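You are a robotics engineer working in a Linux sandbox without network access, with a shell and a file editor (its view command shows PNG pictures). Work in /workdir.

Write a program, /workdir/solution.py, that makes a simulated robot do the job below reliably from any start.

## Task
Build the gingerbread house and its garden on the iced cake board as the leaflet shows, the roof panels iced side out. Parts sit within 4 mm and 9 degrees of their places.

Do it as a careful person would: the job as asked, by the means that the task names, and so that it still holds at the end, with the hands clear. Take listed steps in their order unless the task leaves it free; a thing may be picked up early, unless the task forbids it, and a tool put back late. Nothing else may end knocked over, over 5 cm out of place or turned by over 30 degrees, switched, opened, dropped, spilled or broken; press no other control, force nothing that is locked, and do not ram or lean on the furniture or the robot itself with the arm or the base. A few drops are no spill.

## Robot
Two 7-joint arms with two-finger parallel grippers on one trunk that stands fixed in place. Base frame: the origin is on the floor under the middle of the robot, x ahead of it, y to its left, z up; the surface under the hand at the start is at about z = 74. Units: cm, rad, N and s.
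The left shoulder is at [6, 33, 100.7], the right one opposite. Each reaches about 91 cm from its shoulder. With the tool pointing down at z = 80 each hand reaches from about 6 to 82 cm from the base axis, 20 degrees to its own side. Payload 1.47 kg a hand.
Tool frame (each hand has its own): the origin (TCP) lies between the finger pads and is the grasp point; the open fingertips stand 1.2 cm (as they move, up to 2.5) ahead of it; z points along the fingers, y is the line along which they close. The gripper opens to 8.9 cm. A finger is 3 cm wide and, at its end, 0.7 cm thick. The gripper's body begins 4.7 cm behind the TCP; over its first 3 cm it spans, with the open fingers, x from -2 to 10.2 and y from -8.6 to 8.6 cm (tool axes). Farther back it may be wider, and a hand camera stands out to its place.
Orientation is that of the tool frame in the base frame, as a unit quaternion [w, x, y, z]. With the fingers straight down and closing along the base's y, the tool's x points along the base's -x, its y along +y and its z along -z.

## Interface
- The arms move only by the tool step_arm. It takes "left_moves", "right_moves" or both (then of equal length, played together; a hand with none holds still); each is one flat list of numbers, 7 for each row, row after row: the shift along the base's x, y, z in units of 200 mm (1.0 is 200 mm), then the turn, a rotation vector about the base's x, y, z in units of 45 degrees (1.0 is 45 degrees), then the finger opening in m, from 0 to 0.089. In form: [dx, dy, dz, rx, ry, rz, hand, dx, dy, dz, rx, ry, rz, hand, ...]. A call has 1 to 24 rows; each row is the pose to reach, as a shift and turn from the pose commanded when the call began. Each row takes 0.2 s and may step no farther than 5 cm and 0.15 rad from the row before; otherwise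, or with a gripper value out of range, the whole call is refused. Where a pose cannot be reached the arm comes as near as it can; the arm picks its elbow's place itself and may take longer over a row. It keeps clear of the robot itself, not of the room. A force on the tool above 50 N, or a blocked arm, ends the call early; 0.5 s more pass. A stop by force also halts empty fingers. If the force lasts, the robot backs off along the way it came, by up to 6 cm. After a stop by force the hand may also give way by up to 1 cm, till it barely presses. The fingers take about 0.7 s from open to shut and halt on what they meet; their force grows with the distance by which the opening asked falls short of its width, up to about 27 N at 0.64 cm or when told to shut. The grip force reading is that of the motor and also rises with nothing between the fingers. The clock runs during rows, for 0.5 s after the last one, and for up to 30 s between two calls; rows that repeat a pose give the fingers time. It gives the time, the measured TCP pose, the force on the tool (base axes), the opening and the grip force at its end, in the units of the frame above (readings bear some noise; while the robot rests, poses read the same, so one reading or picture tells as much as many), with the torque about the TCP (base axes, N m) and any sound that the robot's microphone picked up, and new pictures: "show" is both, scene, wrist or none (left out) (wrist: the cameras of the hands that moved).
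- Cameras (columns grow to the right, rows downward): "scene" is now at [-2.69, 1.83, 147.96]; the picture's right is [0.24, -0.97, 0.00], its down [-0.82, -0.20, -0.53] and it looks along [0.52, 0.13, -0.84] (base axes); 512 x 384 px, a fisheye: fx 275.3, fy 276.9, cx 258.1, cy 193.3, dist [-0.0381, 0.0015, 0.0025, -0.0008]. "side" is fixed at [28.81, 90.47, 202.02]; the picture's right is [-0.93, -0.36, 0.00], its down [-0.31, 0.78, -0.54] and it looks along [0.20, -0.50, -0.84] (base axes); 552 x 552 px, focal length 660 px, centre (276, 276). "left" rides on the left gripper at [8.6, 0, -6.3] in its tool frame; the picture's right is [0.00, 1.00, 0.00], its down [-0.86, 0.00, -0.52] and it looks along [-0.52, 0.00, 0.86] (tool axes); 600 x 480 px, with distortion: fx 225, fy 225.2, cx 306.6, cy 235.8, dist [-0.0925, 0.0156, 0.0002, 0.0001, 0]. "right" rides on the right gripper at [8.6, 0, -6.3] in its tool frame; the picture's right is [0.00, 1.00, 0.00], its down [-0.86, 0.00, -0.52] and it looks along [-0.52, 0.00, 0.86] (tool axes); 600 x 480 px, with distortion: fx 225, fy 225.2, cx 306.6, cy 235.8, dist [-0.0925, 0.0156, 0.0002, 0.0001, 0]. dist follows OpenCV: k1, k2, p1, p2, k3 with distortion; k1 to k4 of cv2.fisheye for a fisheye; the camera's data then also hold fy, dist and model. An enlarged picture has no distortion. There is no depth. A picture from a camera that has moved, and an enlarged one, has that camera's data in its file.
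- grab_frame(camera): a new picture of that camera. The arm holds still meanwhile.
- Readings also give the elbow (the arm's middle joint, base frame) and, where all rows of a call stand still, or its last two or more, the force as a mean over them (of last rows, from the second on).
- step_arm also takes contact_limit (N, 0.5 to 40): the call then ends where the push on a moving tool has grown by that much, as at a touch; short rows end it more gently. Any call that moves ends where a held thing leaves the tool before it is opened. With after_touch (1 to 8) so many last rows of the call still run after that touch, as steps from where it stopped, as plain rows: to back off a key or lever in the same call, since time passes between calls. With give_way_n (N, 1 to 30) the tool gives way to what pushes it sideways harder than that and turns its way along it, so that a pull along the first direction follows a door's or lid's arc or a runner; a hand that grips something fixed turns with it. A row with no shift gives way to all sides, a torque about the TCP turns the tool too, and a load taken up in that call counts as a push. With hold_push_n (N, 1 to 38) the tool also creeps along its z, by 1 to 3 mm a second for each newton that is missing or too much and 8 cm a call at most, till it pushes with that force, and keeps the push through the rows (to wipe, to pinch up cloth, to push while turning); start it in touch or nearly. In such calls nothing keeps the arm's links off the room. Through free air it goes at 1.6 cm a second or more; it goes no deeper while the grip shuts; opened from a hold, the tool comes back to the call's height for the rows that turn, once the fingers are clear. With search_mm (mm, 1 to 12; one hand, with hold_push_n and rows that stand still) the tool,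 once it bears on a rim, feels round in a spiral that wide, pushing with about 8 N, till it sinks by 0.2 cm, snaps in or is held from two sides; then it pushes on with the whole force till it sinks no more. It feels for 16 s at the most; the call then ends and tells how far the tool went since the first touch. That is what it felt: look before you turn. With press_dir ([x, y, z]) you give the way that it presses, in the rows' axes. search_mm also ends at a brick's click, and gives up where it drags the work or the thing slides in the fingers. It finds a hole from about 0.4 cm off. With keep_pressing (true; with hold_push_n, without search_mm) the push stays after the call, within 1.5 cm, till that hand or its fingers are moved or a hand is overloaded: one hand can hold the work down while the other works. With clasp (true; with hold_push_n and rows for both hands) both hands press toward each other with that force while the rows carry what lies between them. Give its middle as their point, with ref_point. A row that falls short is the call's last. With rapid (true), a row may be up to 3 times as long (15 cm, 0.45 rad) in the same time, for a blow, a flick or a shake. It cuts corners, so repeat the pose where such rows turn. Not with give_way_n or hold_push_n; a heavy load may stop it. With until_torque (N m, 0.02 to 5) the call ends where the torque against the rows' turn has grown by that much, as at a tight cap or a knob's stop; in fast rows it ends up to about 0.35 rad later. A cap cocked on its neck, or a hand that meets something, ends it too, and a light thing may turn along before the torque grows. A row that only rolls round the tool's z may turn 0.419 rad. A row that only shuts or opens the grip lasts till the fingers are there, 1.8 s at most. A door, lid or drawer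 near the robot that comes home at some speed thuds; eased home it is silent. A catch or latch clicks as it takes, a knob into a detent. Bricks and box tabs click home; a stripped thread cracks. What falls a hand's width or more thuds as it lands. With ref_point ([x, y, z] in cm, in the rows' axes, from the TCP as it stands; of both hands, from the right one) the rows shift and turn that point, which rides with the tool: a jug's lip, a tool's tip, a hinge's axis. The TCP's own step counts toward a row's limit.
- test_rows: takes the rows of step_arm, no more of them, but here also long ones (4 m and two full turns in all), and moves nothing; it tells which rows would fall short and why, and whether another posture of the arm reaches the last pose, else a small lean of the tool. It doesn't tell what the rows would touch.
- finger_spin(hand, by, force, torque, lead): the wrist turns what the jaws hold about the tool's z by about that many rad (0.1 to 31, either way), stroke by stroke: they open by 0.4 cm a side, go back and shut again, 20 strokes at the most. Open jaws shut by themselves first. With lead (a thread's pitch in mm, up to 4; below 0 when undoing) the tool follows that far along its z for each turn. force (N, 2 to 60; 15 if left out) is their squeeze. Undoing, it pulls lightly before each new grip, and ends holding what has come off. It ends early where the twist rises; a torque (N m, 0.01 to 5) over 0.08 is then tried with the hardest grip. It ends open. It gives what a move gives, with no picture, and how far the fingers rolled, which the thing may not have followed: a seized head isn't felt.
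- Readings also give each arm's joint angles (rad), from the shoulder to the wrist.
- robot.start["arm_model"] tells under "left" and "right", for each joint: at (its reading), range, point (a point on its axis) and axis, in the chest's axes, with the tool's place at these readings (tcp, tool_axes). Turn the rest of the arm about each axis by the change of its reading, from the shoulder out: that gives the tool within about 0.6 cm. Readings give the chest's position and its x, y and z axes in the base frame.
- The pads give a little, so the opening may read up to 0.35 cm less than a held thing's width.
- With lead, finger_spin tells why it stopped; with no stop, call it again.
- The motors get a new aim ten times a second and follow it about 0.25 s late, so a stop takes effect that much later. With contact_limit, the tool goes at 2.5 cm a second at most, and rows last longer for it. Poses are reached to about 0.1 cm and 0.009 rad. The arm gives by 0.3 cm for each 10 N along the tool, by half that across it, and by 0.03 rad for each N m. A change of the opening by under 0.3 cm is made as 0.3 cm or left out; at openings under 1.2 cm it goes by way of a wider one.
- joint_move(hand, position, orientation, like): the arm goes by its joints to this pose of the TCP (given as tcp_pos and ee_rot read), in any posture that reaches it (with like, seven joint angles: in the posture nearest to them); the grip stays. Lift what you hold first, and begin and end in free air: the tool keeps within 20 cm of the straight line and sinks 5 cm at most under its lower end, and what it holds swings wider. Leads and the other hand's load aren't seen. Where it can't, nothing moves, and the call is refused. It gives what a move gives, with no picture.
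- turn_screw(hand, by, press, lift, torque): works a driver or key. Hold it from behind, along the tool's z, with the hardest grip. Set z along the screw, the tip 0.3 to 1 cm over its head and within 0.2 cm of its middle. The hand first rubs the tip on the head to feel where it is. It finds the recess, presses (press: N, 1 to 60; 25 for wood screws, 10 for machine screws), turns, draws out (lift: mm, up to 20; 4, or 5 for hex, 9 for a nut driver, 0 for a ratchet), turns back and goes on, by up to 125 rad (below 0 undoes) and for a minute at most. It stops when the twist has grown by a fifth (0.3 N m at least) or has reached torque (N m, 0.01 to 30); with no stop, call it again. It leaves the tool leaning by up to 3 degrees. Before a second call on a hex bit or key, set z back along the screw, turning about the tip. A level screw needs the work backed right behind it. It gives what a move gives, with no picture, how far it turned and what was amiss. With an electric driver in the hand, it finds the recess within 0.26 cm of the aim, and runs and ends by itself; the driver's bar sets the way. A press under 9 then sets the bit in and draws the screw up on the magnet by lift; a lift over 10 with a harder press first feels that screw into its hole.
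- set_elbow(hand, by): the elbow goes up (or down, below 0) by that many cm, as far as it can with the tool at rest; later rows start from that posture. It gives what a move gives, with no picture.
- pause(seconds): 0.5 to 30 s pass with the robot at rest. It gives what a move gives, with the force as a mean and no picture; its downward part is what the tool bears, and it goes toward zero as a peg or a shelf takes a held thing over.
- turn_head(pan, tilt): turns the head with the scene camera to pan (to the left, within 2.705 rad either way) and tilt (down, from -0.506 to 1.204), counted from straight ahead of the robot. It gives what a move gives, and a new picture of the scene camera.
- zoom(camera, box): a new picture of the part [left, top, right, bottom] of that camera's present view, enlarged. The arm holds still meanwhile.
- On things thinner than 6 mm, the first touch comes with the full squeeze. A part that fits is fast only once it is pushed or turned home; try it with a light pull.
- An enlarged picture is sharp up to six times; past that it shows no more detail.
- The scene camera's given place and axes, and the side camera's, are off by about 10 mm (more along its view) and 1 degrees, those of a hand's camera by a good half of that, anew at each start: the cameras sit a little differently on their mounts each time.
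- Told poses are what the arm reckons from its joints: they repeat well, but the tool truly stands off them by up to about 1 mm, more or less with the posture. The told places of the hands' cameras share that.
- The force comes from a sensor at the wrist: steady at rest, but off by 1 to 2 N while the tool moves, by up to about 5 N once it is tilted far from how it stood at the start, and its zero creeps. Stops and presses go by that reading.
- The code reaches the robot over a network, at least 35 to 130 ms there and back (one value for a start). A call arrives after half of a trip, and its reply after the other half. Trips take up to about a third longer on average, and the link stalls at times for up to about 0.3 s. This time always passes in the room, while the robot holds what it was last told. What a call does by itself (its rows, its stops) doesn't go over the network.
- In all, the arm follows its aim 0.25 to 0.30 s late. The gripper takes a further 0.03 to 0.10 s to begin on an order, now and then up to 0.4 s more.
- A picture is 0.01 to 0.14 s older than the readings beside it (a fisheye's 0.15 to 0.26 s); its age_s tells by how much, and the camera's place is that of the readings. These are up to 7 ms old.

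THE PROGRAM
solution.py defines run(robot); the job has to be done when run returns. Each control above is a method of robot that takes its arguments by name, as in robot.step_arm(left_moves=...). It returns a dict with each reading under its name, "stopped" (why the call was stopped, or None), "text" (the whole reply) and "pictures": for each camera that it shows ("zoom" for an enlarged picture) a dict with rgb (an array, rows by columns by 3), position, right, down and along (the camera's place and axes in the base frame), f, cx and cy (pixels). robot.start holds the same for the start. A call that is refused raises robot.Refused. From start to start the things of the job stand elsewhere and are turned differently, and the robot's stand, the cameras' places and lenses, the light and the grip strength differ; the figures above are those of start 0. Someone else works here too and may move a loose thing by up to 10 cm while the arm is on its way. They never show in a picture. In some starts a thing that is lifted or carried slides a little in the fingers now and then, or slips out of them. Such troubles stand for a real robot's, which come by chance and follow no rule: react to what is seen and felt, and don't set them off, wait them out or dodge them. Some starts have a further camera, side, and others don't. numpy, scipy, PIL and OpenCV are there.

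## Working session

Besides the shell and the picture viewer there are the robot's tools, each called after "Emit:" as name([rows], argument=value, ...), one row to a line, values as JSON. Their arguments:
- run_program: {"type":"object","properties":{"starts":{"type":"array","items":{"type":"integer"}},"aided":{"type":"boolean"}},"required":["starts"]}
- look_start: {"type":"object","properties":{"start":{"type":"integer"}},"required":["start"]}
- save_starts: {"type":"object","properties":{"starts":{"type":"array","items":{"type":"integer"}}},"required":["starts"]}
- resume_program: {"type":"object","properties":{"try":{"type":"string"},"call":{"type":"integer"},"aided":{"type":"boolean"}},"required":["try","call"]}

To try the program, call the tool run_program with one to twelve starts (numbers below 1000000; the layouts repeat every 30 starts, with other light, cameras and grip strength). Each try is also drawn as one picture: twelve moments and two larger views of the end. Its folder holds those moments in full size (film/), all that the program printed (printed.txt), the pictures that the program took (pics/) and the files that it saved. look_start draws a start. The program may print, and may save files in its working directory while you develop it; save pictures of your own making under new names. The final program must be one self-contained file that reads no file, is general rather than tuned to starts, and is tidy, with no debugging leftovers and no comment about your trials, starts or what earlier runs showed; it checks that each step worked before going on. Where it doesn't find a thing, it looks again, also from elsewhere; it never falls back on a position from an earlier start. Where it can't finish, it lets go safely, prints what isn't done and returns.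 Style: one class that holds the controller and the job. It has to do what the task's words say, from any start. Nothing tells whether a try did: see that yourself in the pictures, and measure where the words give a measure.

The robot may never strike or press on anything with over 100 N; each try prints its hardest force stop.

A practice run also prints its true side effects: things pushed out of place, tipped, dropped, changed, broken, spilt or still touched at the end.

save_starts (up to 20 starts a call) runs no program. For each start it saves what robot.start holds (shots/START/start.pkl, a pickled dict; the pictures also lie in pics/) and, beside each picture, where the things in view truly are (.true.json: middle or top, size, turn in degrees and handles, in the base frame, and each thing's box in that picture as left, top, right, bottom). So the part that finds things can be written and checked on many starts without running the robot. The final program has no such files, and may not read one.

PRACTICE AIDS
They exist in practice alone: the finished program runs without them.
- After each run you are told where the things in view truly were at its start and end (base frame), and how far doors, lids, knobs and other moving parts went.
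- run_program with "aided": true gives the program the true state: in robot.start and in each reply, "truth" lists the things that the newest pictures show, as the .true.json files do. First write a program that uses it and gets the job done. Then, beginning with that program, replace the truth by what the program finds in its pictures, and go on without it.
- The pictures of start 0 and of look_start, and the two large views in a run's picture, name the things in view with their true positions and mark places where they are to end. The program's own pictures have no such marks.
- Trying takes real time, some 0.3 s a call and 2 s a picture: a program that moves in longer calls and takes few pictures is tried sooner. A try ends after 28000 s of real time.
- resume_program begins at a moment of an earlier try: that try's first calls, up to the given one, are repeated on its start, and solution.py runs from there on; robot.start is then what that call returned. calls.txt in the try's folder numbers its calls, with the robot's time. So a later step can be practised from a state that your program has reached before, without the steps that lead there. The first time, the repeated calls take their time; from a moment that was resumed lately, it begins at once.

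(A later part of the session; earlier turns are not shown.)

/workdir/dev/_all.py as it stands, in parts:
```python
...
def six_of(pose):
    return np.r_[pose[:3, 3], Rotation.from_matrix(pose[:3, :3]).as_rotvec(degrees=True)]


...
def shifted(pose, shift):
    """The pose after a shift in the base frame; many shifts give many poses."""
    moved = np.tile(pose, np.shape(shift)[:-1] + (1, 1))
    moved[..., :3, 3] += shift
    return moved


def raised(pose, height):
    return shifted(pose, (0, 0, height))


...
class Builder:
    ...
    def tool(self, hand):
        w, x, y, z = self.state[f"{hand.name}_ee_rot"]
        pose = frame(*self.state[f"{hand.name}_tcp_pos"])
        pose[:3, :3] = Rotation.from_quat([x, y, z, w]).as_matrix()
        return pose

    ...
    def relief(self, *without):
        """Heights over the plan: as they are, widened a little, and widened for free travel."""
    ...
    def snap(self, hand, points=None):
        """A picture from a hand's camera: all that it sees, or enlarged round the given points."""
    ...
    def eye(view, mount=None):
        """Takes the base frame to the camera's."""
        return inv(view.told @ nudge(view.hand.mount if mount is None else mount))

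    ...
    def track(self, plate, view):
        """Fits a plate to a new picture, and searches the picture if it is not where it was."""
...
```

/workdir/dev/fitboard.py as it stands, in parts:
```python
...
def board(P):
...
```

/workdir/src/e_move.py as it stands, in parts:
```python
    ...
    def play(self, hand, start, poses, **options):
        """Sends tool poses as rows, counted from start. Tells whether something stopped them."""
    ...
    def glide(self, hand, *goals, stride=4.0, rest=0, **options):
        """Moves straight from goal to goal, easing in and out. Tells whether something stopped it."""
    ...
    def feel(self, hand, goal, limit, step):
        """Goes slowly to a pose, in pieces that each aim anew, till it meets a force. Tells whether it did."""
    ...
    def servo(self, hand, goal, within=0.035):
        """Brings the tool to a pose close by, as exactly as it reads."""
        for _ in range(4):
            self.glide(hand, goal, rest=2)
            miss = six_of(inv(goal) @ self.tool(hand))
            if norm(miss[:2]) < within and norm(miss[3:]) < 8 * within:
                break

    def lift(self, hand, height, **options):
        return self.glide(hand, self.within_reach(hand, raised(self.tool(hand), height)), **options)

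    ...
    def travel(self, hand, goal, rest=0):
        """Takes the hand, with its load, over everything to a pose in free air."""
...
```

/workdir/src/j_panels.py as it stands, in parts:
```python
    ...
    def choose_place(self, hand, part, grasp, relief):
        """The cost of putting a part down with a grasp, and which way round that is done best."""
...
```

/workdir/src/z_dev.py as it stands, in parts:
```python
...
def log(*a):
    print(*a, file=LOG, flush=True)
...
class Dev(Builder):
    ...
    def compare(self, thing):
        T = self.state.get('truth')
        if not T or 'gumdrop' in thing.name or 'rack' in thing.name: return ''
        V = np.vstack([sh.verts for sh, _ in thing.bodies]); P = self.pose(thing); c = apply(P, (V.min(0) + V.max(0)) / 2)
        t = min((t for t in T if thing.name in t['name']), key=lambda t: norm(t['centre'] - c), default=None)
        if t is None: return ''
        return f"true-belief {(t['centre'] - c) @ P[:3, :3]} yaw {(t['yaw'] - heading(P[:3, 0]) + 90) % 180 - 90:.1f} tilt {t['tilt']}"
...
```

```bash
cd /workdir; cat src/h_layout.py src/j_panels.py src/z_dev.py dev/s2.py dev/off.py dev/build.py
```

```text
    # ------------------------------------------------------------ bringing the plates within reach

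    def corners(self, thing):
        """The outline of a plate on the table, or of a small square round a gumdrop."""
        if any(thing is plate for plate in self.plates):
            return apply(thing.local, thing.bodies[0][0].verts)[:, :2]
        return self.pose(thing)[:2, 3] + 1.5 * grid((-1, 1), (-1, 1))

    def apart(self, a, b, offsets):
        """The gap between the outlines of two things, with b shifted by the offsets."""
        axes = np.array([(np.cos(turn), np.sin(turn)) for thing in (a, b)
                         for turn in np.radians(heading(self.pose(thing)[:3, 0]) + np.arange(0, 360, 90))])
        gaps = (self.corners(b) @ axes.T).min(0) - (self.corners(a) @ axes.T).max(0)
        return np.max(gaps + offsets[..., :2] @ axes.T, axis=-1)

    def passes(self, a, b, start, end):
        """Whether b gets by a on its way from one offset to another."""
        start, end = np.broadcast_arrays(start, end)
        least = min(1.5, self.apart(a, b, np.zeros(2)) - 0.2)
        return self.apart(a, b, np.linspace(start, end, 14)).min(0) > least

    def effort(self, plate, shifts):
        """For each shift of a plate, how hard the work at it would be, and the shift itself."""
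        far = norm(shifts, axis=1)
        total = 0.35 * far + 3 * (far > 0)
        for part in self.parts:
            if part.done or part.rack is None or plate is not self.board and part.rack is not plate:
                continue
            spots, lift = (self.places(part), part.entry + 2) if plate is self.board else ([part.home], 8)
            total += np.min([cost + sum(self.strain(part.rack.hand, shifted(raised(plate.local @ spot @ grasp, up), shifts))
                                        for up in (0, lift)) / 2
                             for spot in spots for cost, grasp in self.grasps(part)], axis=0)
        room = cv2.erode(np.uint8(self.table & ~self.barred), disc(1.5 / CELL))
        on_table = sample(room, on_plan(self.corners(plate) + shifts[:, None, :2]), cv2.INTER_NEAREST).all(1)
        total[~on_table & (far > 0)] = np.inf
        for gumdrop in self.gumdrops:
            if gumdrop.on is None and gumdrop.local is not None:
                total += 3 * ~self.passes(gumdrop, plate, 0, shifts)
        return total

    def plan_layout(self):
        """The shifts, in their order, that bring every part and place within easy reach."""
        shifts = grid(np.arange(-36, 10, 1.5), np.arange(-30, 30.1, 1.5), (0,))
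        efforts = [self.effort(plate, shifts) for plate in self.plates]
        best, plan = np.inf, None
        for index in np.argsort(efforts[0])[:250]:
            total, moves, board = efforts[0][index], [(self.board, shifts[index])], shifts[index]
            if total + efforts[1].min() + efforts[2].min() >= best:
                break
            for rack, effort in zip(self.plates[1:], efforts[1:]):
                before = self.passes(self.board, rack, 0, shifts) & self.passes(self.board, rack, shifts, shifts - board)
                after = self.passes(self.board, rack, 0, -board) & self.passes(self.board, rack, -board, shifts - board)
                tight = np.maximum(5 - self.apart(self.board, rack, shifts - board), 0) ** 2 / 5
                costs = np.where(before | after, effort + tight, np.inf)
                choice = np.argmin(costs)
                total += costs[choice]
                moves.insert(len(moves) if after[choice] else 0, (rack, shifts[choice]))
            (first, one), (second, other) = (move for move in moves if move[0] is not self.board)
            if total < best and self.passes(first, second, 0, -one) and self.passes(first, second, -one, other - one):
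                best, plan = total, moves
        if plan is None:
            raise Trouble("the board and the racks cannot be brought within reach")
        return [(plate, shift) for plate, shift in plan if shift.any()]

    def slide(self, plate, goal):
        """Pinches a pair of a plate's rails and draws the plate to a point of the table."""
        for _ in range(4):
            shift = (goal - plate.local[:3, 3]) * (1, 1, 0)
            if norm(shift) < 1.0:
                return
            hand, pinch = self.choose_pinch(plate, shift)
            hand.gap = 3.2
            self.travel(hand, raised(plate.local @ pinch, 7), rest=2)
            before = plate.local
            if not self.track(plate, self.snap(hand)):
                self.inspect(plate, hand)
            if norm((plate.local - before)[:3, 3]) > 1.0:
                continue
            start = frame(*plate.local[:2, 3], TABLE, heading(plate.local[:3, 0])) @ pinch
            self.glide(hand, raised(start, 7), raised(start, 5))
            if not self.feel(hand, start, 6, 0.3) and 1.2 < self.grip(hand, 0) < 1.9:
                self.attach(plate, hand)
                self.glide(hand, shifted(self.tool(hand), shift), stride=1.2)
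                self.attach(plate, None)
            self.grip(hand, 2.8)
            self.lift(hand, 7, rest=2)
            if not self.track(plate, self.snap(hand)):
                self.inspect(plate, hand)
        raise Trouble(f"the {plate.name} does not slide")

    def choose_pinch(self, plate, shift):
        """The hand and its pose, in the plate's frame, for a pull that runs near the plate's middle."""
        relief, options = self.relief(), []
        for part in self.parts:
            if part.name not in ("wall", "fence", "man", "roof panel") or plate is not self.board and part.rack is not plate:
                continue
            if plate is self.board and part.name == "roof panel":
                continue
            spot, spare = part.place if plate is self.board else part.home, part.foot / 2 - 1.5
            spare = min(spare, 1.2) if plate is self.board else spare
            for along, turn, hand in itertools.product((-spare, -spare / 2, 0, spare / 2, spare), (0, 180), self.hands):
                pinch = spot @ hand_pose(along, 0, 2.68, turn)
                pose = plate.local @ pinch
                lever = abs(np.cross(unit(shift), pose[:3, 3] - plate.local[:3, 3])[2])
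                way = shifted(pose, np.outer((0, 0.5, 1, 0, 1), shift) + np.outer((0, 0, 0, 7, 7), (0, 0, 1)))
                twists = self.wrist(hand, way).twist
                cost = lever / 3 + self.strain(hand, way).max() + 0.3 * (hand is not self.busy)
                if cost < np.inf and np.ptp(twists) < 90:
                    options.append((cost + self.crowding(hand, pose, 3.2, relief) / 2, hand, pinch))
        cost, hand, pinch = min(options, key=lambda option: option[0], default=(np.inf, None, None))
        if cost == np.inf:
            raise Trouble(f"no hold on the {plate.name}")
        return hand, pinch

    # ------------------------------------------------------------ the parts from the racks

    @staticmethod
    def grasps(part):
        """The tool's poses in a part's frame, each with its cost."""
        leans = (0,) if part.name in ("roof panel", "candy stick") else (0, -12, 12, -24, 24)
        return [((lean / 12) ** 2, hand_pose(0, 0, part.grip, turn, lean)) for turn in (0, 180) for lean in leans]

    @staticmethod
    def places(part):
        """Where on the board a part is let go. A roof panel stands steeper then, to leave the finger room."""
        if part.name == "roof panel":
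            return [part.place @ frame(y=THICK / 2, z=0.13, roll=11) @ frame(y=-THICK / 2)]
        return [raised(part.place, 0.45 * (part.name == "candy stick")) @ frame(yaw=yaw) for yaw in (0, 180)]

    def choose_place(self, hand, part, grasp, relief):
        """The cost of putting a part down with a grasp, and which way round that is done best."""
        options = []
        for place in self.places(part):
            pose = self.board.local @ place @ grasp
            cost = self.strain(hand, pose) + self.strain(hand, raised(pose, part.entry + 1))
            if cost < np.inf:
                cost += self.crowding(hand, pose, 2.0, relief, part.name not in ("roof panel", "candy stick"))
            options.append((cost, place))
        return min(options, key=lambda option: option[0])

    def choose_grasp(self, hand, part):
        relief, options = self.relief(), []
        for cost, grasp in self.grasps(part):
            pose = self.pose(part) @ grasp
            cost += self.strain(hand, pose) + self.strain(hand, raised(pose, 6)) + self.crowding(hand, pose, 3.0, relief)
            if cost < np.inf:
                onward, place = self.choose_place(hand, part, grasp, relief)
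                twists = self.wrist(hand, np.array([self.tool(hand), pose, self.board.local @ place @ grasp])).twist
                options.append((cost + onward + np.abs(np.diff(twists)).sum() / 400, grasp))
        cost, grasp = min(options, key=lambda option: option[0], default=(np.inf, None))
        if cost == np.inf:
            raise Trouble(f"no way to take and place the {part.name}")
        return grasp

    def free_spots(self, near, radius, avoid=None):
        """Points of the bare table with room round them, the nearest first."""
        bare = self.table & (self.relief().exact < TABLE + 0.2) & (True if avoid is None else ~avoid)
        room = cv2.distanceTransform(np.uint8(bare), cv2.DIST_L2, 3) * CELL
        points = plan_points(8)[room[::8, ::8] > radius]
        return points[np.argsort(norm((points - near)[:, :2], axis=1))]

    def close_on(self, hand, part, grasp):
        """Lowers the open fingers over a standing part and shuts them."""
        pose = self.pose(part)
        upright = frame(*pose[:2, 3], pose[2, 3] if part.name == "candy stick" else self.floor_at(pose[:3, 3]),
                        heading(pose[:3, 0]))
        self.servo(hand, raised(upright @ grasp, max(0, self.tool(hand)[2, 3] - (upright @ grasp)[2, 3] - 2.5)), 0.08)
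        if self.feel(hand, upright @ grasp, 6, 0.35) or not -0.35 < self.grip(hand, 0) - part.width < 0.2:
            self.grip(hand, 3.0)
            self.lift(hand, 5)
            raise Trouble(f"the {part.name} did not come between the fingers")
        seen = inv(self.tool(hand)) @ upright
        part.on, part.local = hand, inv(grasp)
        part.local[[0, 2], 3] = seen[[0, 2], 3]
        self.lift(hand, 2, stride=0.8)

    def take(self, hand, part):
        """Takes a part out of its rack."""
        grasp = self.choose_grasp(hand, part)
        hand.gap = 3.0
        self.travel(hand, self.within_reach(hand, raised(self.pose(part) @ grasp, 7)), rest=2)
        before, view = self.pose(part), self.snap(hand)
        if not self.track(part.on, view) or norm((self.pose(part) - before)[:3, 3]) > 1.5:
            raise Trouble("the rack has moved")
        if self.fit(part, [view], (0.1, 0.05, 0.03, 1, 0.2, 0.3), 0.3) < 0.4:
            raise Trouble(f"the {part.name} is not in its rack")
        self.close_on(hand, part, grasp)

    def regrip(self, hand, part):
        """Stands a panel that has slid in the fingers on the table and takes it anew."""
        grasp, relief = inv(part.local), self.relief()
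        spots = (frame(*point, heading(self.pose(part)[:3, 0]) + yaw)
                 for point in self.free_spots(self.tool(hand)[:3, 3], part.foot / 2 + 3) for yaw in (0, 90, -90))
        spot = next((spot for spot in spots if self.strain(hand, raised(spot @ grasp, 5)) < 1.5
                     and self.crowding(hand, spot @ grasp, 2.0, relief) == 0), None)
        if spot is None:
            raise Trouble(f"no room to stand the {part.name}")
        self.travel(hand, raised(spot @ grasp, 4.5))
        self.feel(hand, raised(spot @ grasp, -0.3), 3, 0.15)
        log("   stood at", self.tool(hand)[2, 3] - (spot @ grasp)[2, 3], self.compare(part))
        self.grip(hand, 1.8)
        self.attach(part, None, spot)
        self.feel(hand, spot @ grasp, 6, 0.3)
        self.fit(part, [self.snap(hand, self.extent(part))], (1, 0.2, 0.01, 2, 0.01, 2), 1.0)
        self.close_on(hand, part, hand_pose(0, 0, part.grip, *self.turn_and_lean(grasp)))

    @staticmethod
    def turn_and_lean(grasp):
        turn = 180 * round(heading(-grasp[:3, 0]) / 180)
        return turn, np.degrees(np.arcsin(-grasp[2, 0]))

    def still_held(self, hand, part):
        """Fits the held part to the hand's own picture. Tells whether it sits as it was gripped."""
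        before = part.local
        slack = (0.3, 0.06, 0.01, 0.4, 0.01, 0.2)
        support = self.fit(part, [self.snap(hand, self.extent(part))], slack, 0.5)
        if support > 0.5 and abs((inv(before) @ part.local)[0, 3]) < 0.17:
            return True
        part.local = before
        return False

    def put(self, hand, part):
        """Sets the held part into its place on the board."""
        cost, place = self.choose_place(hand, part, inv(part.local), self.relief())
        if cost == np.inf:
            raise Trouble(f"no way to place the {part.name}")

        def goal():
            return self.board.local @ place @ inv(part.local)

        self.travel(hand, self.within_reach(hand, raised(goal(), part.entry + 3.5)), rest=2)
        if not self.still_held(hand, part):
            self.regrip(hand, part)
            return self.put(hand, part)
        if not self.track(self.board, self.snap(hand)):
            raise Trouble("the board has moved")
        step = 0.22 if part.entry > 2 else 0.09
        for along, across in [(0, 0), (0, 1), (0, -1), (1, 0), (-1, 0), (1, 1), (-1, -1), (1, -1), (-1, 1)]:
            aim = shifted(goal(), (self.board.local @ place)[:3, :2] @ (along * step, across * step))
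            if not self.feel(hand, raised(aim, part.entry + 0.4), 5, 0.35):
                self.servo(hand, raised(aim, part.entry + 0.4))
                self.feel(hand, raised(aim, -0.1), 7, 0.14)
            log("   sank", along, across, six_of(inv(goal()) @ self.tool(hand)), self.state[hand.name + "_contact_force"], self.compare(part))
            if self.tool(hand)[2, 3] - aim[2, 3] < (1.0 if part.entry > 2 else 0.28):
                break
            self.lift(hand, 0.6, stride=0.6)
        else:
            raise Trouble(f"the {part.name} does not go into its place")
        roof, stick = part.name == "roof panel", part.name == "candy stick"
        self.attach(part, self.board, self.board.local @ (part.place if roof or stick else place))
        self.grip(hand, 1.3 if roof else 1.6 if stick else 2.0)
        self.glide(hand, self.tool(hand) @ frame(z=-3.5), stride=0.6)
        self.lift(hand, 3.5, rest=2)
        view = self.snap(hand)
        self.track(self.board, view)
        self.fit(part, [view], (0.5, 0.5, 0.3, 5, 3, 3), 0.5)
        part.done = True


# ======== development harness ========
import pickle, time, os, traceback, json
np.set_printoptions(suppress=True, linewidth=200, precision=2)
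LOG = open('log.txt', 'w')
def log(*a):
    print(*a, file=LOG, flush=True)
class Counting:
    def __init__(s, robot, n=0): s.robot = robot; s.n = n; s.start = robot.start; s.Refused = robot.Refused; s.t = 0
    def __getattr__(s, name):
        def call(**k):
            r = getattr(s.robot, name)(**k); s.n += 1; s.t = r.get('t', s.t)
            if r.get('stopped'): log(f'   #{s.n} stopped:', r['stopped'][:90])
            for line in r.get('text', '').split('\n'):
                if any(w in line.lower() for w in ('sound', 'heard', 'microphone', 'short', 'slid')): log(f'   #{s.n} text:', line[:200])
            return r
        return call
def overlay(b, v, k=1):
    bodies, near, owner = b.draw(v); im = cv2.resize(v.rgb[:, :, ::-1], None, fx=k, fy=k, interpolation=cv2.INTER_CUBIC)
    for i, body in enumerate(bodies):
        pts, out = outline_points(v, body.shape, body.pose, 4); c = apply(body.pose, pts); px = project(v, c)
        if not len(px): continue
        ok = inside(v, px) & (sample(owner, px - 1.5 * out, cv2.INTER_NEAREST) == i) & (1 / np.maximum(sample(near, px - 1.5 * out, cv2.INTER_NEAREST), 1e-6) > c[:, 2] - 1.5)
        q = np.rint((px[ok] + 0.5) * k - 0.5).astype(int); im[q[:, 1], q[:, 0]] = (0, 255, 255) if body.thing is None else (255, 0, 255) if body.colour in ('rail', 'green', 'icing') else (0, 255, 0)
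    return im[::-1, ::-1].copy()
def pose_text(P):
    return f'{P[:3,3]} ypr {Rotation.from_matrix(P[:3,:3]).as_euler("ZYX",degrees=True)}'
class Dev(Builder):
    def new_view(self, hand, picture):
        v = super().new_view(hand, picture); v.rgb = picture['rgb']; v.n = getattr(self.robot, 'n', 0)
        if hasattr(self.robot, 'n'):
            pickle.dump(dict(picture=picture, hand=hand.name, world=self.dump()), open(f'v{v.n:04d}.pkl', 'wb'))
        return v
    def dump(self):
        d = {k: v for k, v in self.__dict__.items() if k not in ('robot', 'views')}
        d['state'] = {k: v for k, v in self.state.items() if k not in ('pictures', 'text', 'arm_model')}
        import zlib
        return zlib.compress(pickle.dumps(d), 1)
    def restore(self, blob):
        import zlib
        self.__dict__.update(pickle.loads(zlib.decompress(blob)))
        for t in self.parts: t.__dict__.update(vars(KINDS[t.name]))
    def compare(self, thing):
        T = self.state.get('truth')
        if not T or 'gumdrop' in thing.name or 'rack' in thing.name: return ''
        V = np.vstack([sh.verts for sh, _ in thing.bodies]); P = self.pose(thing); c = apply(P, (V.min(0) + V.max(0)) / 2)
        t = min((t for t in T if thing.name in t['name']), key=lambda t: norm(t['centre'] - c), default=None)
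        if t is None: return ''
        return f"true-belief {(t['centre'] - c) @ P[:3, :3]} yaw {(t['yaw'] - heading(P[:3, 0]) + 90) % 180 - 90:.1f} tilt {t['tilt']}"
    def servo(self, hand, goal, within=0.035):
        n = self.robot.n; super().servo(hand, goal, within); log(f'   servo {self.robot.n - n}x', six_of(inv(goal) @ self.tool(hand)))
    def mark(self, name):
        open(f'c{self.robot.n:04d}.pkl', 'wb').write(self.dump())
        log(f'== #{self.robot.n} t={self.robot.t:.0f} cpu={time.process_time():.0f} real={time.time()-T0:.0f} {name}')
    def fit(self, thing, views, slack, reach, mount_slack=None):
        before = thing.local; s = super().fit(thing, views, slack, reach, mount_slack)
        log(f'   fit {thing.name} v{[v.n for v in views]} reach {reach} support {s:.2f} moved {six_of(inv(before) @ thing.local)}', '' if mount_slack is None else f'mount {views[0].hand.mount}', self.compare(thing) if mount_slack is None else '')
        if hasattr(self.robot, 'n'): cv2.imwrite(f'v{views[-1].n:04d}.jpg', overlay(self, views[-1]))
        return s
T0 = time.time()
def run(robot):
    b = Dev.__new__(Dev) if RESUME else Dev(Counting(robot))
    if RESUME:
        state = robot.start; b.robot = Counting(robot)
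        b.restore(open(glob_one(f'/workdir/runs/{RESUME[0]}/c{RESUME[1]:04d}.pkl'), 'rb').read()); b.robot.n = RESUME[1]
        if 'left_tcp_pos' in state: b.state = state
    try:
        script(b)
    except Exception:
        log(traceback.format_exc()); print(traceback.format_exc()[-300:])
    b.mark('end')
def glob_one(p): return p
def script(b):
    views=b.survey()
    for g in b.gumdrops:
        L=[x.point for v in views for x in b.blobs(v,g) if 1.4<x.area<5 and x.point[0]<93]
        if L:
            p=max(L,key=lambda p:sum(norm(p-q)<2 for q in L)); b.attach(g,b.carrier_at(p),frame(*p[:2],b.floor_at(p))); log(g.name,p)
    for p in b.plates: log(p.name,pose_text(p.local)); p.origin=p.local[:3,3].copy()
    b.mark('surveyed')
    for p,sh in b.plan_layout():
        log('slide',p.name,sh); b.slide(p,p.origin+sh); log(pose_text(p.local)); b.mark('slid')
    for part in b.parts[:11]+b.parts[15:]:
        b.take(part.rack.hand,part); b.mark('took '+part.name)
        b.put(part.rack.hand,part); b.mark('put '+part.name)
    for p in b.plates:
        b.slide(p,p.origin); log(pose_text(p.local),p.origin); b.mark('back')
    b.withdraw()
import pickle,glob,sys,os,time,json,zlib,types
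_src=''.join(open(f).read() for f in sorted(glob.glob('/workdir/src/[a-y]_*.py')))+open('/workdir/src/z_dev.py').read().replace("LOG = open('log.txt', 'w')","import sys; LOG=sys.stdout")
open('/workdir/dev/_all.py','w').write(_src); exec(compile(_src,'/workdir/dev/_all.py','exec'))
from mont import mont
_st=pickle.load(open('/workdir/shots/0/start.pkl','rb'))
def rundir(r): return glob.glob(f'/workdir/runs/{r}*')[0]
def world(r,n):
    b=Dev(Record(start=_st)); b.restore(open(f'{rundir(r)}/c{n:04d}.pkl','rb').read()); return b
def seen(r,n,b=None):
    d=pickle.load(open(f'{rundir(r)}/v{n:04d}.pkl','rb'))
    if b is None: b=Dev(Record(start=_st)); b.restore(d['world'])
    keep=b.state; b.state=pickle.loads(zlib.decompress(d['world']))['state']
    v=b.new_view(getattr(b,d['hand']),d['picture']); v.n=n; v.state=b.state; b.state=keep
    return b,v
def builder(s): return Dev(Record(start=pickle.load(open(f'/workdir/shots/{s}/start.pkl','rb'))))
"""build.py SCRIPTFILE [RUN CALL] -> solution.py with the dev harness"""
import sys,glob
src=''.join(open(f).read() for f in sorted(glob.glob('/workdir/src/[a-y]_*.py')))
if sys.argv[1]=='final': out=src
else:
    out=src+open('/workdir/src/z_dev.py').read()+f"\nRESUME={(sys.argv[2],int(sys.argv[3])) if len(sys.argv)>2 else None!r}\n"+open(sys.argv[1]).read()
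compile(out,'solution.py','exec'); open('/workdir/solution.py','w').write(out)
```

View /workdir/start0/pics/000_side.png

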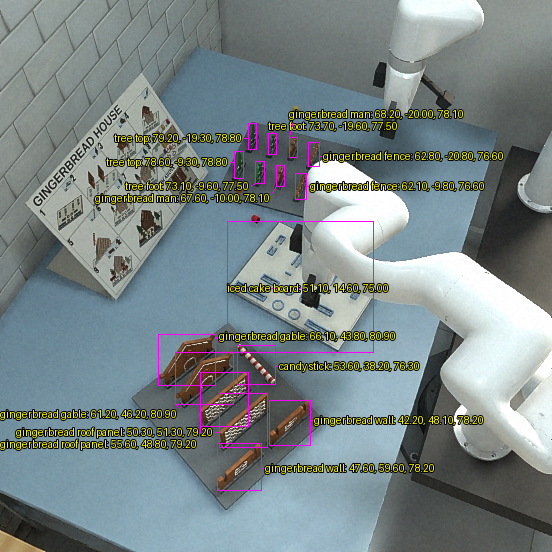

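```bash
cd /workdir; ls runs/016_start4 | head -50; cat runs/016_start4/log.txt | cut -c1-230 | head -90; cat dev/mont.py; ls shots | tr '\n' ' '; ls shots/0 shots/0/pics
```

```text
c0047.pkl
c0060.pkl
c0067.pkl
c0130.pkl
calls.txt
film
film.png
log.txt
pics
printed.txt
solution.py
v0004.jpg
v0004.pkl
v0006.pkl
v0009.jpg
v0009.pkl
v0012.jpg
v0012.pkl
v0014.jpg
v0014.pkl
v0017.jpg
v0017.pkl
v0021.jpg
v0021.pkl
v0024.jpg
v0024.pkl
v0027.jpg
v0027.pkl
v0030.jpg
v0030.pkl
v0034.jpg
v0034.pkl
v0036.jpg
v0036.pkl
v0039.jpg
v0039.pkl
v0042.jpg
v0042.pkl
v0045.jpg
v0045.pkl
v0047.jpg
v0047.pkl
v0051.jpg
v0051.pkl
v0060.jpg
v0060.pkl
v0063.jpg
v0063.pkl
v0071.jpg
v0071.pkl
   fit board v[12] reach 1.5 support 0.85 moved [-0.46 -0.03 -0.04  0.14 -0.01 -1.32]  true-belief [-0.31 -0.79  0.01] yaw 0.3 tilt 0
   fit board v[12] reach 1.5 support 0.29 moved [ 0.11 -0.88  0.03 -0.01  0.06 -1.1 ]  true-belief [ 0.33  9.77 -0.07] yaw 0.1 tilt 0
   fit house rack v[9] reach 1.5 support 0.64 moved [ 0.21 -0.33 -0.2   0.43 -0.2   0.13]  
   fit house rack v[9] reach 1.5 support 0.39 moved [-0.24 -0.39 -0.03 -0.37  0.03  0.13]  
   fit garden rack v[4] reach 1.5 support 0.73 moved [ 1.01 -0.5  -0.53  0.1   0.47  3.26]  
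   fit garden rack v[12] reach 1.5 support 0.29 moved [ 0.06 -0.05 -0.05  0.    0.02 -4.26]  
   fit board v[17] reach 2.0 support 0.97 moved [-0.17 -0.81 -0.    0.    0.    0.47] mount [ 0.07  0.13 -0.05 -0.97 -0.08 -0.23] 
   fit board v[17, 21] reach 2.0 support 0.97 moved [ 0.06  0.05  0.    0.   -0.01 -0.18] mount [ 0.18  0.15 -0.03 -1.   -0.21 -0.08] 
   fit board v[17, 21, 24] reach 2.0 support 0.96 moved [-0.04 -0.05  0.06  0.02  0.07 -0.16] mount [ 0.18  0.22 -0.08 -0.96 -0.32  0.04] 
   fit board v[17, 21, 24, 27] reach 2.0 support 0.97 moved [ 0.    0.    0.07  0.03  0.05 -0.07] mount [ 0.16  0.21 -0.09 -1.   -0.3   0.12] 
   fit board v[17, 21, 24, 27, 14] reach 2.0 support 0.97 moved [0.   0.   0.06 0.01 0.04 0.21] mount [ 0.13  0.22 -0.09 -0.97 -0.21 -0.03] 
   fit house rack v[30] reach 0.6 support 0.61 moved [-0.02 -0.76 -0.05  0.17 -0.01  0.01]  
   fit board v[36] reach 2.0 support 0.97 moved [ 0.06  0.56 -0.   -0.    0.   -0.08] mount [-0.03  0.55 -0.33 -0.73 -0.17 -0.31] 
   fit board v[36, 39] reach 2.0 support 0.97 moved [-0.24 -0.58 -0.    0.03 -0.01  0.05] mount [-0.2   0.23 -0.88 -0.82 -0.13 -0.32] 
   fit board v[36, 39, 42] reach 2.0 support 0.97 moved [ 0.02  0.02 -0.06 -0.03  0.05 -0.25] mount [-0.14  0.16 -0.83 -0.91 -0.3  -0.13] 
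   fit board v[36, 39, 42, 45] reach 2.0 support 0.97 moved [-0.01 -0.   -0.03 -0.08  0.02  0.2 ] mount [-0.22  0.14 -0.86 -1.02 -0.09 -0.26] 
   fit board v[36, 39, 42, 45, 34] reach 2.0 support 0.97 moved [ 0.   -0.01 -0.03 -0.09  0.02 -0.1 ] mount [-0.22  0.14 -0.86 -1.   -0.09 -0.15] 
   fit garden rack v[47] reach 0.6 support 0.73 moved [-0.32 -0.34 -0.23 -0.13  0.05  0.56]  
yellow gumdrop [ 82.5  -27.09  74.8 ]
red gumdrop [ 65.34 -20.71  75.8 ]
purple gumdrop [85.2  -8.29 74.8 ]
orange gumdrop [ 63.78 -50.53  74.8 ]
board [66.09 -0.3  73.97] ypr [-85.24   0.02  -0.09]
house rack [54.89 30.93 73.95] ypr [-95.86  -0.01   0.17]
garden rack [ 58.13 -31.68  73.77] ypr [-88.18   0.05  -0.13]
== #47 t=155 cpu=55 real=244 surveyed
slide board [-19.5  -1.5   0. ]
   fit board v[51] reach 0.6 support 0.99 moved [-0.01  0.05 -0.06  0.07 -0.14  0.01]  true-belief [ 0.01 -0.04  0.02] yaw 0.2 tilt 0
   fit board v[60] reach 0.6 support 0.98 moved [ 0.02 -0.02 -0.07  0.08 -0.1  -0.24]  true-belief [0.06 0.02 0.03] yaw 0.3 tilt 0
[47.08 -1.85 73.93] ypr [-86.28  -0.1    0.08]
== #60 t=191 cpu=60 real=285 slid
   fit house rack v[63] reach 0.6 support 0.78 moved [ 0.01 -0.06 -0.02 -0.13  0.06 -0.1 ]  
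   fit wall v[63] reach 0.3 support 0.97 moved [-0.01  0.01 -0.    0.09 -0.   -0.07]  true-belief [-0.1  -0.09 -0.01] yaw 0.0 tilt 0
   servo 1x [-0.05  0.   -0.06 -0.25 -0.07 -0.28]
== #67 t=211 cpu=61 real=306 took wall
   fit wall v[71] reach 0.5 support 0.90 moved [ 0.09  0.04 -0.    0.01  0.   -0.04]  true-belief [-0.21 -0.12  0.  ] yaw 0.3 tilt 0
   fit board v[72] reach 0.6 support 0.93 moved [ 0.16 -0.01  0.08 -0.05  0.05  0.02]  true-belief [-0.1   0.02 -0.12] yaw 0.3 tilt 0
   servo 4x [-0.02 -0.05  0.03  0.16  0.17 -0.01]
   #78 stopped: stopped in row 8 (left hand): the force on the tool changed by as much as was asked; the c
   sank 0 0 [ 0.09  0.03 -0.52 -0.18  0.16 -0.12] [-0.3, 0.6, 1.7] true-belief [-0.22 -0.04 -0.01] yaw 0.1 tilt 0
   servo 4x [ 0.01 -0.01  0.01 -0.4  -0.19  0.22]
   #85 stopped: stopped in row 8 (left hand): the force on the tool changed by as much as was asked; the c
   sank 0 1 [ 0.02  0.09 -0.49  0.16  0.28 -0.01] [0.0, 0.2, 0.4] true-belief [-0.19 -0.09  0.02] yaw 0.3 tilt 0
   servo 3x [ 0.01  0.03 -0.    0.17 -0.18 -0.01]
   #91 stopped: stopped in row 8 (left hand): the force on the tool changed by as much as was asked; the c
   sank 0 -1 [ 0.02 -0.03 -0.51  0.27  0.4  -0.12] [0.4, 0.2, 0.8] true-belief [-0.18 -0.07  0.  ] yaw 0.1 tilt 0
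   servo 4x [ 0.02 -0.01 -0.04 -0.17 -0.19 -0.12]
   #98 stopped: stopped in row 8 (left hand): the force on the tool changed by as much as was asked; the c
   sank 1 0 [-0.14 -0.02 -0.43 -0.06 -0.07  0.34] [-0.3, 0.3, 0.0] true-belief [-0.26 -0.01 -0.02] yaw 0.6 tilt 0
   servo 3x [ 0.02  0.01  0.02 -0.06 -0.07  0.22]
   #104 stopped: stopped in row 7 (left hand): the force on the tool changed by as much as was asked; the c
   sank -1 0 [ 0.1   0.03 -0.53 -0.07  0.16  0.22] [0.1, 0.4, 1.0] true-belief [-0.21 -0.04 -0.02] yaw 0.5 tilt 0
   servo 2x [ 0.03 -0.02 -0.   -0.06  0.05  0.22]
   #109 stopped: stopped in row 8 (left hand): the force on the tool changed by as much as was asked; the c
   sank 1 1 [-0.03  0.09 -0.53 -0.06  0.05 -0.12] [-0.6, 0.3, 0.6] true-belief [-0.14 -0.01 -0.02] yaw 0.1 tilt 0
   servo 3x [ 0.01  0.02  0.03 -0.06 -0.07  0.22]
   #115 stopped: stopped in row 8 (left hand): the force on the tool changed by as much as was asked; the c
   sank -1 -1 [ 0.1   0.01 -0.49  0.04  0.51  0.34] [-0.4, 0.3, 0.6] true-belief [-0.2  -0.12  0.02] yaw 0.6 tilt 0
   servo 4x [ 0.03  0.04 -0.06  0.06 -0.29 -0.01]
   #122 stopped: stopped in row 9 (left hand): the force on the tool changed by as much as was asked; the c
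   sank 1 -1 [-0.13 -0.08 -0.39 -0.4  -0.08 -0.01] [-2.6, 0.6, 1.3] true-belief [-0.16 -0.07  0.02] yaw 0.3 tilt 0
   servo 4x [-0.04 -0.02 -0.01 -0.05 -0.41 -0.47]
   #129 stopped: stopped in row 8 (left hand): the force on the tool changed by as much as was asked; the c
   sank -1 1 [ 0.07  0.15 -0.54 -0.06  0.05  0.11] [-0.1, 0.2, 0.6] true-belief [-0.24 -0.06 -0.03] yaw 0.4 tilt 0
Traceback (most recent call last):
  File "solution.py", line 1324, in run
    script(b)
    ~~~~~~^^^
  File "solution.py", line 1343, in script
    b.put(part.rack.hand,part); b.mark('put '+part.name)
    ~~~~~^^^^^^^^^^^^^^^^^^^^^
  File "solution.py", line 1246, in put
    raise Trouble(f"the {part.name} does not go into its place")
<run_path>.Trouble: the wall does not go into its place

== #130 t=301 cpu=64 real=436 end
import sys, cv2, numpy as np
def mont(files, cols, out='/workdir/pics/m.png', scale=1.0, rot=False, gain=1.0):
    ims=[cv2.imread(f) if isinstance(f,str) else f for f in files]
    if rot: ims=[cv2.rotate(i,cv2.ROTATE_180) for i in ims]
    h=max(i.shape[0] for i in ims); w=max(i.shape[1] for i in ims)
    rows=(len(ims)+cols-1)//cols
    M=np.zeros((rows*h,cols*w,3),np.uint8)
    for k,i in enumerate(ims):
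        M[(k//cols)*h:(k//cols)*h+i.shape[0],(k%cols)*w:(k%cols)*w+i.shape[1]]=i
    if scale!=1: M=cv2.resize(M,None,fx=scale,fy=scale,interpolation=cv2.INTER_AREA if scale<1 else cv2.INTER_CUBIC)
    if gain!=1: M=np.clip(M*gain,0,255).astype(np.uint8)
    cv2.imwrite(out,M)
if __name__=='__main__':
    import argparse
    a=argparse.ArgumentParser(); a.add_argument('files',nargs='+'); a.add_argument('-c',type=int,default=2); a.add_argument('-s',type=float,default=1); a.add_argument('-r',action='store_true'); a.add_argument('-g',type=float,default=1); a.add_argument('-o',default='/workdir/pics/m.png')
    a=a.parse_args(); mont(a.files,a.c,a.o,a.s,a.r,a.g)
0 1 2 3 4 5 6 7 8 9 shots/0:
pics
start.pkl

shots/0/pics:
000_left.json
000_left.png
000_left.true.json
000_right.json
000_right.png
000_right.true.json
000_scene.json
000_scene.png
000_scene.true.json
000_side.json
000_side.png
000_side.true.json
```

```bash
cd /workdir; grep -n "roof\|stick" runs/016_start6/log.txt | cut -c1-200 | sed -n '1,12p;70,110p'; tail -22 runs/016_start0/log.txt | cut -c1-220; tail -8 runs/016_start0/calls.txt | cut -c1-250
```

```text
104:   fit roof panel v[211] reach 0.3 support 0.92 moved [ 0.05 -0.01  0.    0.    0.   -0.14]  true-belief [-0.03  0.01  0.17] yaw -0.4 tilt 0
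106:== #216 t=539 cpu=92 real=738 took roof panel
107:   fit roof panel v[220] reach 0.5 support 0.79 moved [ 0.36 -0.03 -0.   -0.05 -0.    0.04]  true-belief [-0.42  0.03  0.02] yaw 0.3 tilt 34
110:   fit roof panel v[227] reach 1.0 support 0.98 moved [-0.2   0.11 -0.   -0.01  0.    0.4 ]  true-belief [ 0.09 -0.02  0.  ] yaw -0.1 tilt 0
112:   fit roof panel v[237] reach 0.5 support 0.60 moved [ 0.29  0.03  0.    0.02 -0.   -0.04]  true-belief [-0.21 -0.02 -0.05] yaw -0.4 tilt 34
115:   fit roof panel v[244] reach 1.0 support 0.99 moved [ 0.    0.1  -0.    0.02 -0.    0.12]  true-belief [ 0.1  -0.09  0.  ] yaw -0.5 tilt 0
117:   fit roof panel v[251] reach 0.5 support 0.79 moved [ 0.52 -0.03 -0.   -0.03 -0.    0.05]  true-belief [-0.48  0.02  0.04] yaw 0.5 tilt 34
120:   fit roof panel v[259] reach 1.0 support 0.98 moved [-0.04  0.13 -0.   -0.03 -0.    0.23]  true-belief [ 0.03 -0.03  0.  ] yaw 0.3 tilt 0
122:   fit roof panel v[266] reach 0.5 support 0.58 moved [ 0.3   0.04  0.    0.05 -0.   -0.04]  true-belief [-0.19  0.01 -0.03] yaw 0.4 tilt 34
125:   fit roof panel v[274] reach 1.0 support 0.99 moved [ 0.03  0.09 -0.   -0.01 -0.    0.16]  true-belief [ 0.07 -0.08  0.  ] yaw 0.2 tilt 0
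127:   fit roof panel v[281] reach 0.5 support 0.80 moved [ 0.58 -0.04 -0.   -0.05  0.    0.05]  true-belief [-0.4   0.09 -0.  ] yaw 0.4 tilt 34
130:   fit roof panel v[288] reach 1.0 support 0.98 moved [-0.05  0.08 -0.   -0.02  0.    0.18]  true-belief [ 0.15 -0.08  0.  ] yaw 0.3 tilt 0
   #44 text: right hand out of reach, approached as far as the arm can: row 9 (row 9: the arm would meet the other arm; short by 0.7 cm and 0.035 rad)
   #47 text: right hand out of reach, approached as far as the arm can: row 21 (row 21: the arm would meet the other arm; short by 2.5 cm and 0.035 rad)
Traceback (most recent call last):
  File "solution.py", line 1324, in run
    script(b)
    ~~~~~~^^^
  File "solution.py", line 1332, in script
    views=b.survey()
  File "solution.py", line 994, in survey
    self.calibrate(rack.hand)
    ~~~~~~~~~~~~~~^^^^^^^^^^^
  File "solution.py", line 951, in calibrate
    views = [self.look_from(hand, poses[index], point, 15) for index in chosen]
             ~~~~~~~~~~~~~~^^^^^^^^^^^^^^^^^^^^^^^^^^^^^^^
  File "solution.py", line 719, in look_from
    self.travel(hand, pose, rest=2)
    ~~~~~~~~~~~^^^^^^^^^^^^^^^^^^^^
  File "solution.py", line 662, in travel
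    raise Trouble(f"the {hand.name} hand did not get where it should")
<run_path>.Trouble: the right hand did not get where it should

== #50 t=167 cpu=43 real=246 end
43 146.3 s zoom
44 149.0 s step_arm
45 151.2 s step_arm
46 154.4 s joint_move
47 160.3 s step_arm
48 161.8 s step_arm
49 163.8 s step_arm
50 167.2 s joint_move
```

```bash
cd /workdir; python dev/mont.py runs/016_start6/v0220.jpg runs/016_start6/v0237.jpg runs/016_start4/v0071.jpg runs/016_start4/v0072.jpg -c 2; grep -n "stick" runs/016_start6/log.txt | cut -c1-200
```

```text
196:   fit candy stick v[457] reach 0.3 support 0.68 moved [ 0.18 -0.02 -0.    0.    0.05 -0.09]  true-belief [ 0.06 -0.01  0.19] yaw -0.4 tilt 11
198:== #461 t=1061 cpu=129 real=1541 took candy stick
199:   fit candy stick v[464] reach 0.5 support 0.49 moved [ 0.03  0.01  0.    0.01  0.   -0.06]  true-belief [ 0.01 -0.05  0.22] yaw 0.3 tilt 11
```

View /workdir/pics/m.png

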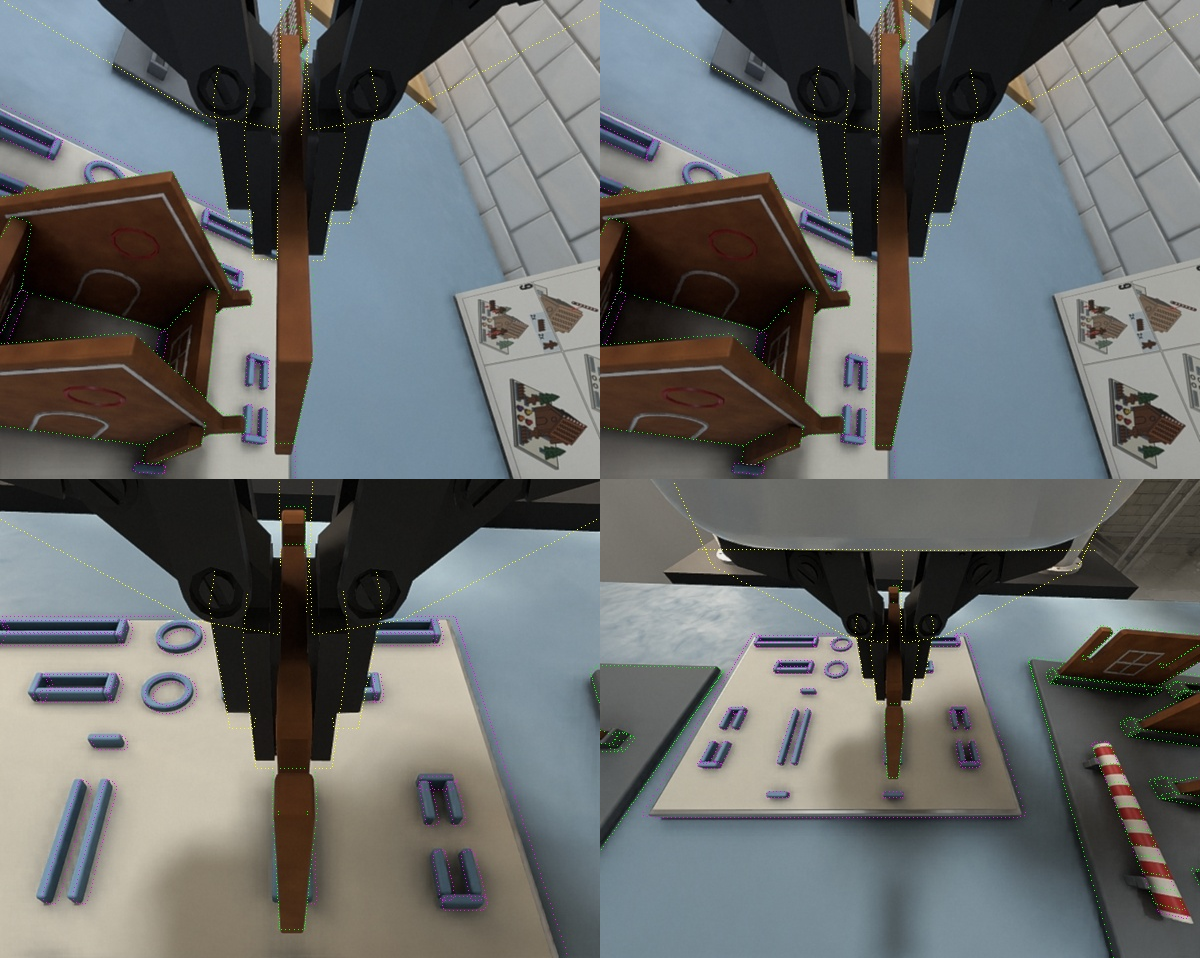

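```bash
cd /workdir; cat > dev/s4.py <<'EOF'
def script(b):
    part=b.parts[0]; hand=b.left
    cost,place=b.choose_place(hand,part,inv(part.local),b.relief())
    goal=lambda: b.board.local@place@inv(part.local)
    b.travel(hand,raised(goal(),7),rest=2)
    for along,across,mm,push in [(0,0,4,6),(0.3,0,4,6),(0,0.25,4,6),(-0.25,-0.2,6,6),(0.25,0.2,8,3)]:
        b.track(b.board,b.snap(hand))
        aim=shifted(goal(),(b.board.local@place)[:3,:2]@(along,across))
        b.feel(hand,raised(aim,1.0),5,0.35); b.servo(hand,raised(aim,1.0))
        b.feel(hand,raised(aim,-0.1),7,0.14)
        log('  sank',along,across,six_of(inv(goal())@b.tool(hand)),b.state['left_contact_force'],b.state['left_moment'],b.compare(part))
        if b.tool(hand)[2,3]-aim[2,3]>0.28:
            t=b.robot.t
            b.play(hand,np.eye(4),[np.eye(4)]*4,hold_push_n=push)
            log('  press',six_of(inv(goal())@b.tool(hand)),b.state['left_contact_force'],b.state['left_moment'])
            b.play(hand,np.eye(4),[np.eye(4)]*4,hold_push_n=push,search_mm=mm)
            log('  search',b.robot.t-t,six_of(inv(goal())@b.tool(hand)),b.state['left_contact_force'],b.state['left_moment'],b.compare(part),b.compare(b.board))
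            log(b.state['text'][:400])
        b.lift(hand,1.5,stride=0.6); b.glide(hand,raised(goal(),7),rest=2)
EOF
python dev/build.py dev/s4.py 016_start4 67
```

```text
(no output)
```

Emit:
resume_program(try="016_start4", call=67, aided=true)

```text
start 4: the program ran to its end; ended at 330 s after 61 calls; force stops 0; side effects: ginger wall0 is still touched; picture: runs/017_start4/film.png
truly, at the start (base frame, cm): iced cake board middle [66.1, -0.3, 75.0], turned -85.0 degrees; gingerbread wall middle [44.0, 38.6, 78.2], turned -96.0 degrees; gingerbread gable middle [61.3, 30.4, 80.9], turned -96.0 degrees; gingerbread roof panel middle [49.4, 31.6, 79.2], turned -96.0 degrees; tree foot middle [64.4, -26.5, 77.5], turned -88.0 degrees; tree top middle [69.9, -26.3, 78.8], turned -88.0 degrees; gingerbread man middle [58.9, -26.7, 78.1], turned -88.0 degrees; gingerbread fence middle [53.4, -26.4, 76.6], turned -88.0 degrees; gingerbread wall middle [42.8, 25.8, 78.2], turned -96.0 degrees; gingerbread gable middle [66.8, 29.9, 80.9], turned -96.0 degrees; gingerbread roof panel middle [55.1, 31.0, 79.2], turned -96.0 degrees; tree foot middle [64.8, -36.5, 77.5], turned -88.0 degrees; tree top middle [70.3, -36.3, 78.8], turned -88.0 degrees; gingerbread man middle [59.3, -36.7, 78.1], turned -88.0 degrees; gingerbread fence middle [53.8, -37.4, 76.6], turned -88.0 degrees; candy stick middle [56.8, 20.4, 76.3], turned -6.0 degrees
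truly, at the end (base frame, cm): iced cake board middle [46.9, -2.2, 75.0], turned -86.0 degrees; gingerbread wall middle [51.3, 2.4, 85.8], turned -176.0 degrees; gingerbread gable middle [61.3, 30.4, 80.9], turned -96.0 degrees; gingerbread roof panel middle [49.4, 31.6, 79.2], turned -96.0 degrees; tree foot middle [64.4, -26.5, 77.5], turned -88.0 degrees; tree top middle [69.9, -26.3, 78.8], turned -88.0 degrees; gingerbread man middle [58.9, -26.7, 78.1], turned -88.0 degrees; gingerbread fence middle [53.4, -26.4, 76.6], turned -88.0 degrees; gingerbread wall middle [42.8, 25.8, 78.2], turned -96.0 degrees; gingerbread gable middle [66.8, 29.9, 80.9], turned -96.0 degrees; gingerbread roof panel middle [55.1, 31.0, 79.2], turned -96.0 degrees; tree foot middle [64.8, -36.5, 77.5], turned -88.0 degrees; tree top middle [70.3, -36.3, 78.8], turned -88.0 degrees; gingerbread man middle [59.3, -36.7, 78.1], turned -88.0 degrees; gingerbread fence middle [53.8, -37.4, 76.6], turned -88.0 degrees; candy stick middle [56.8, 20.4, 76.3], turned -6.0 degrees
```

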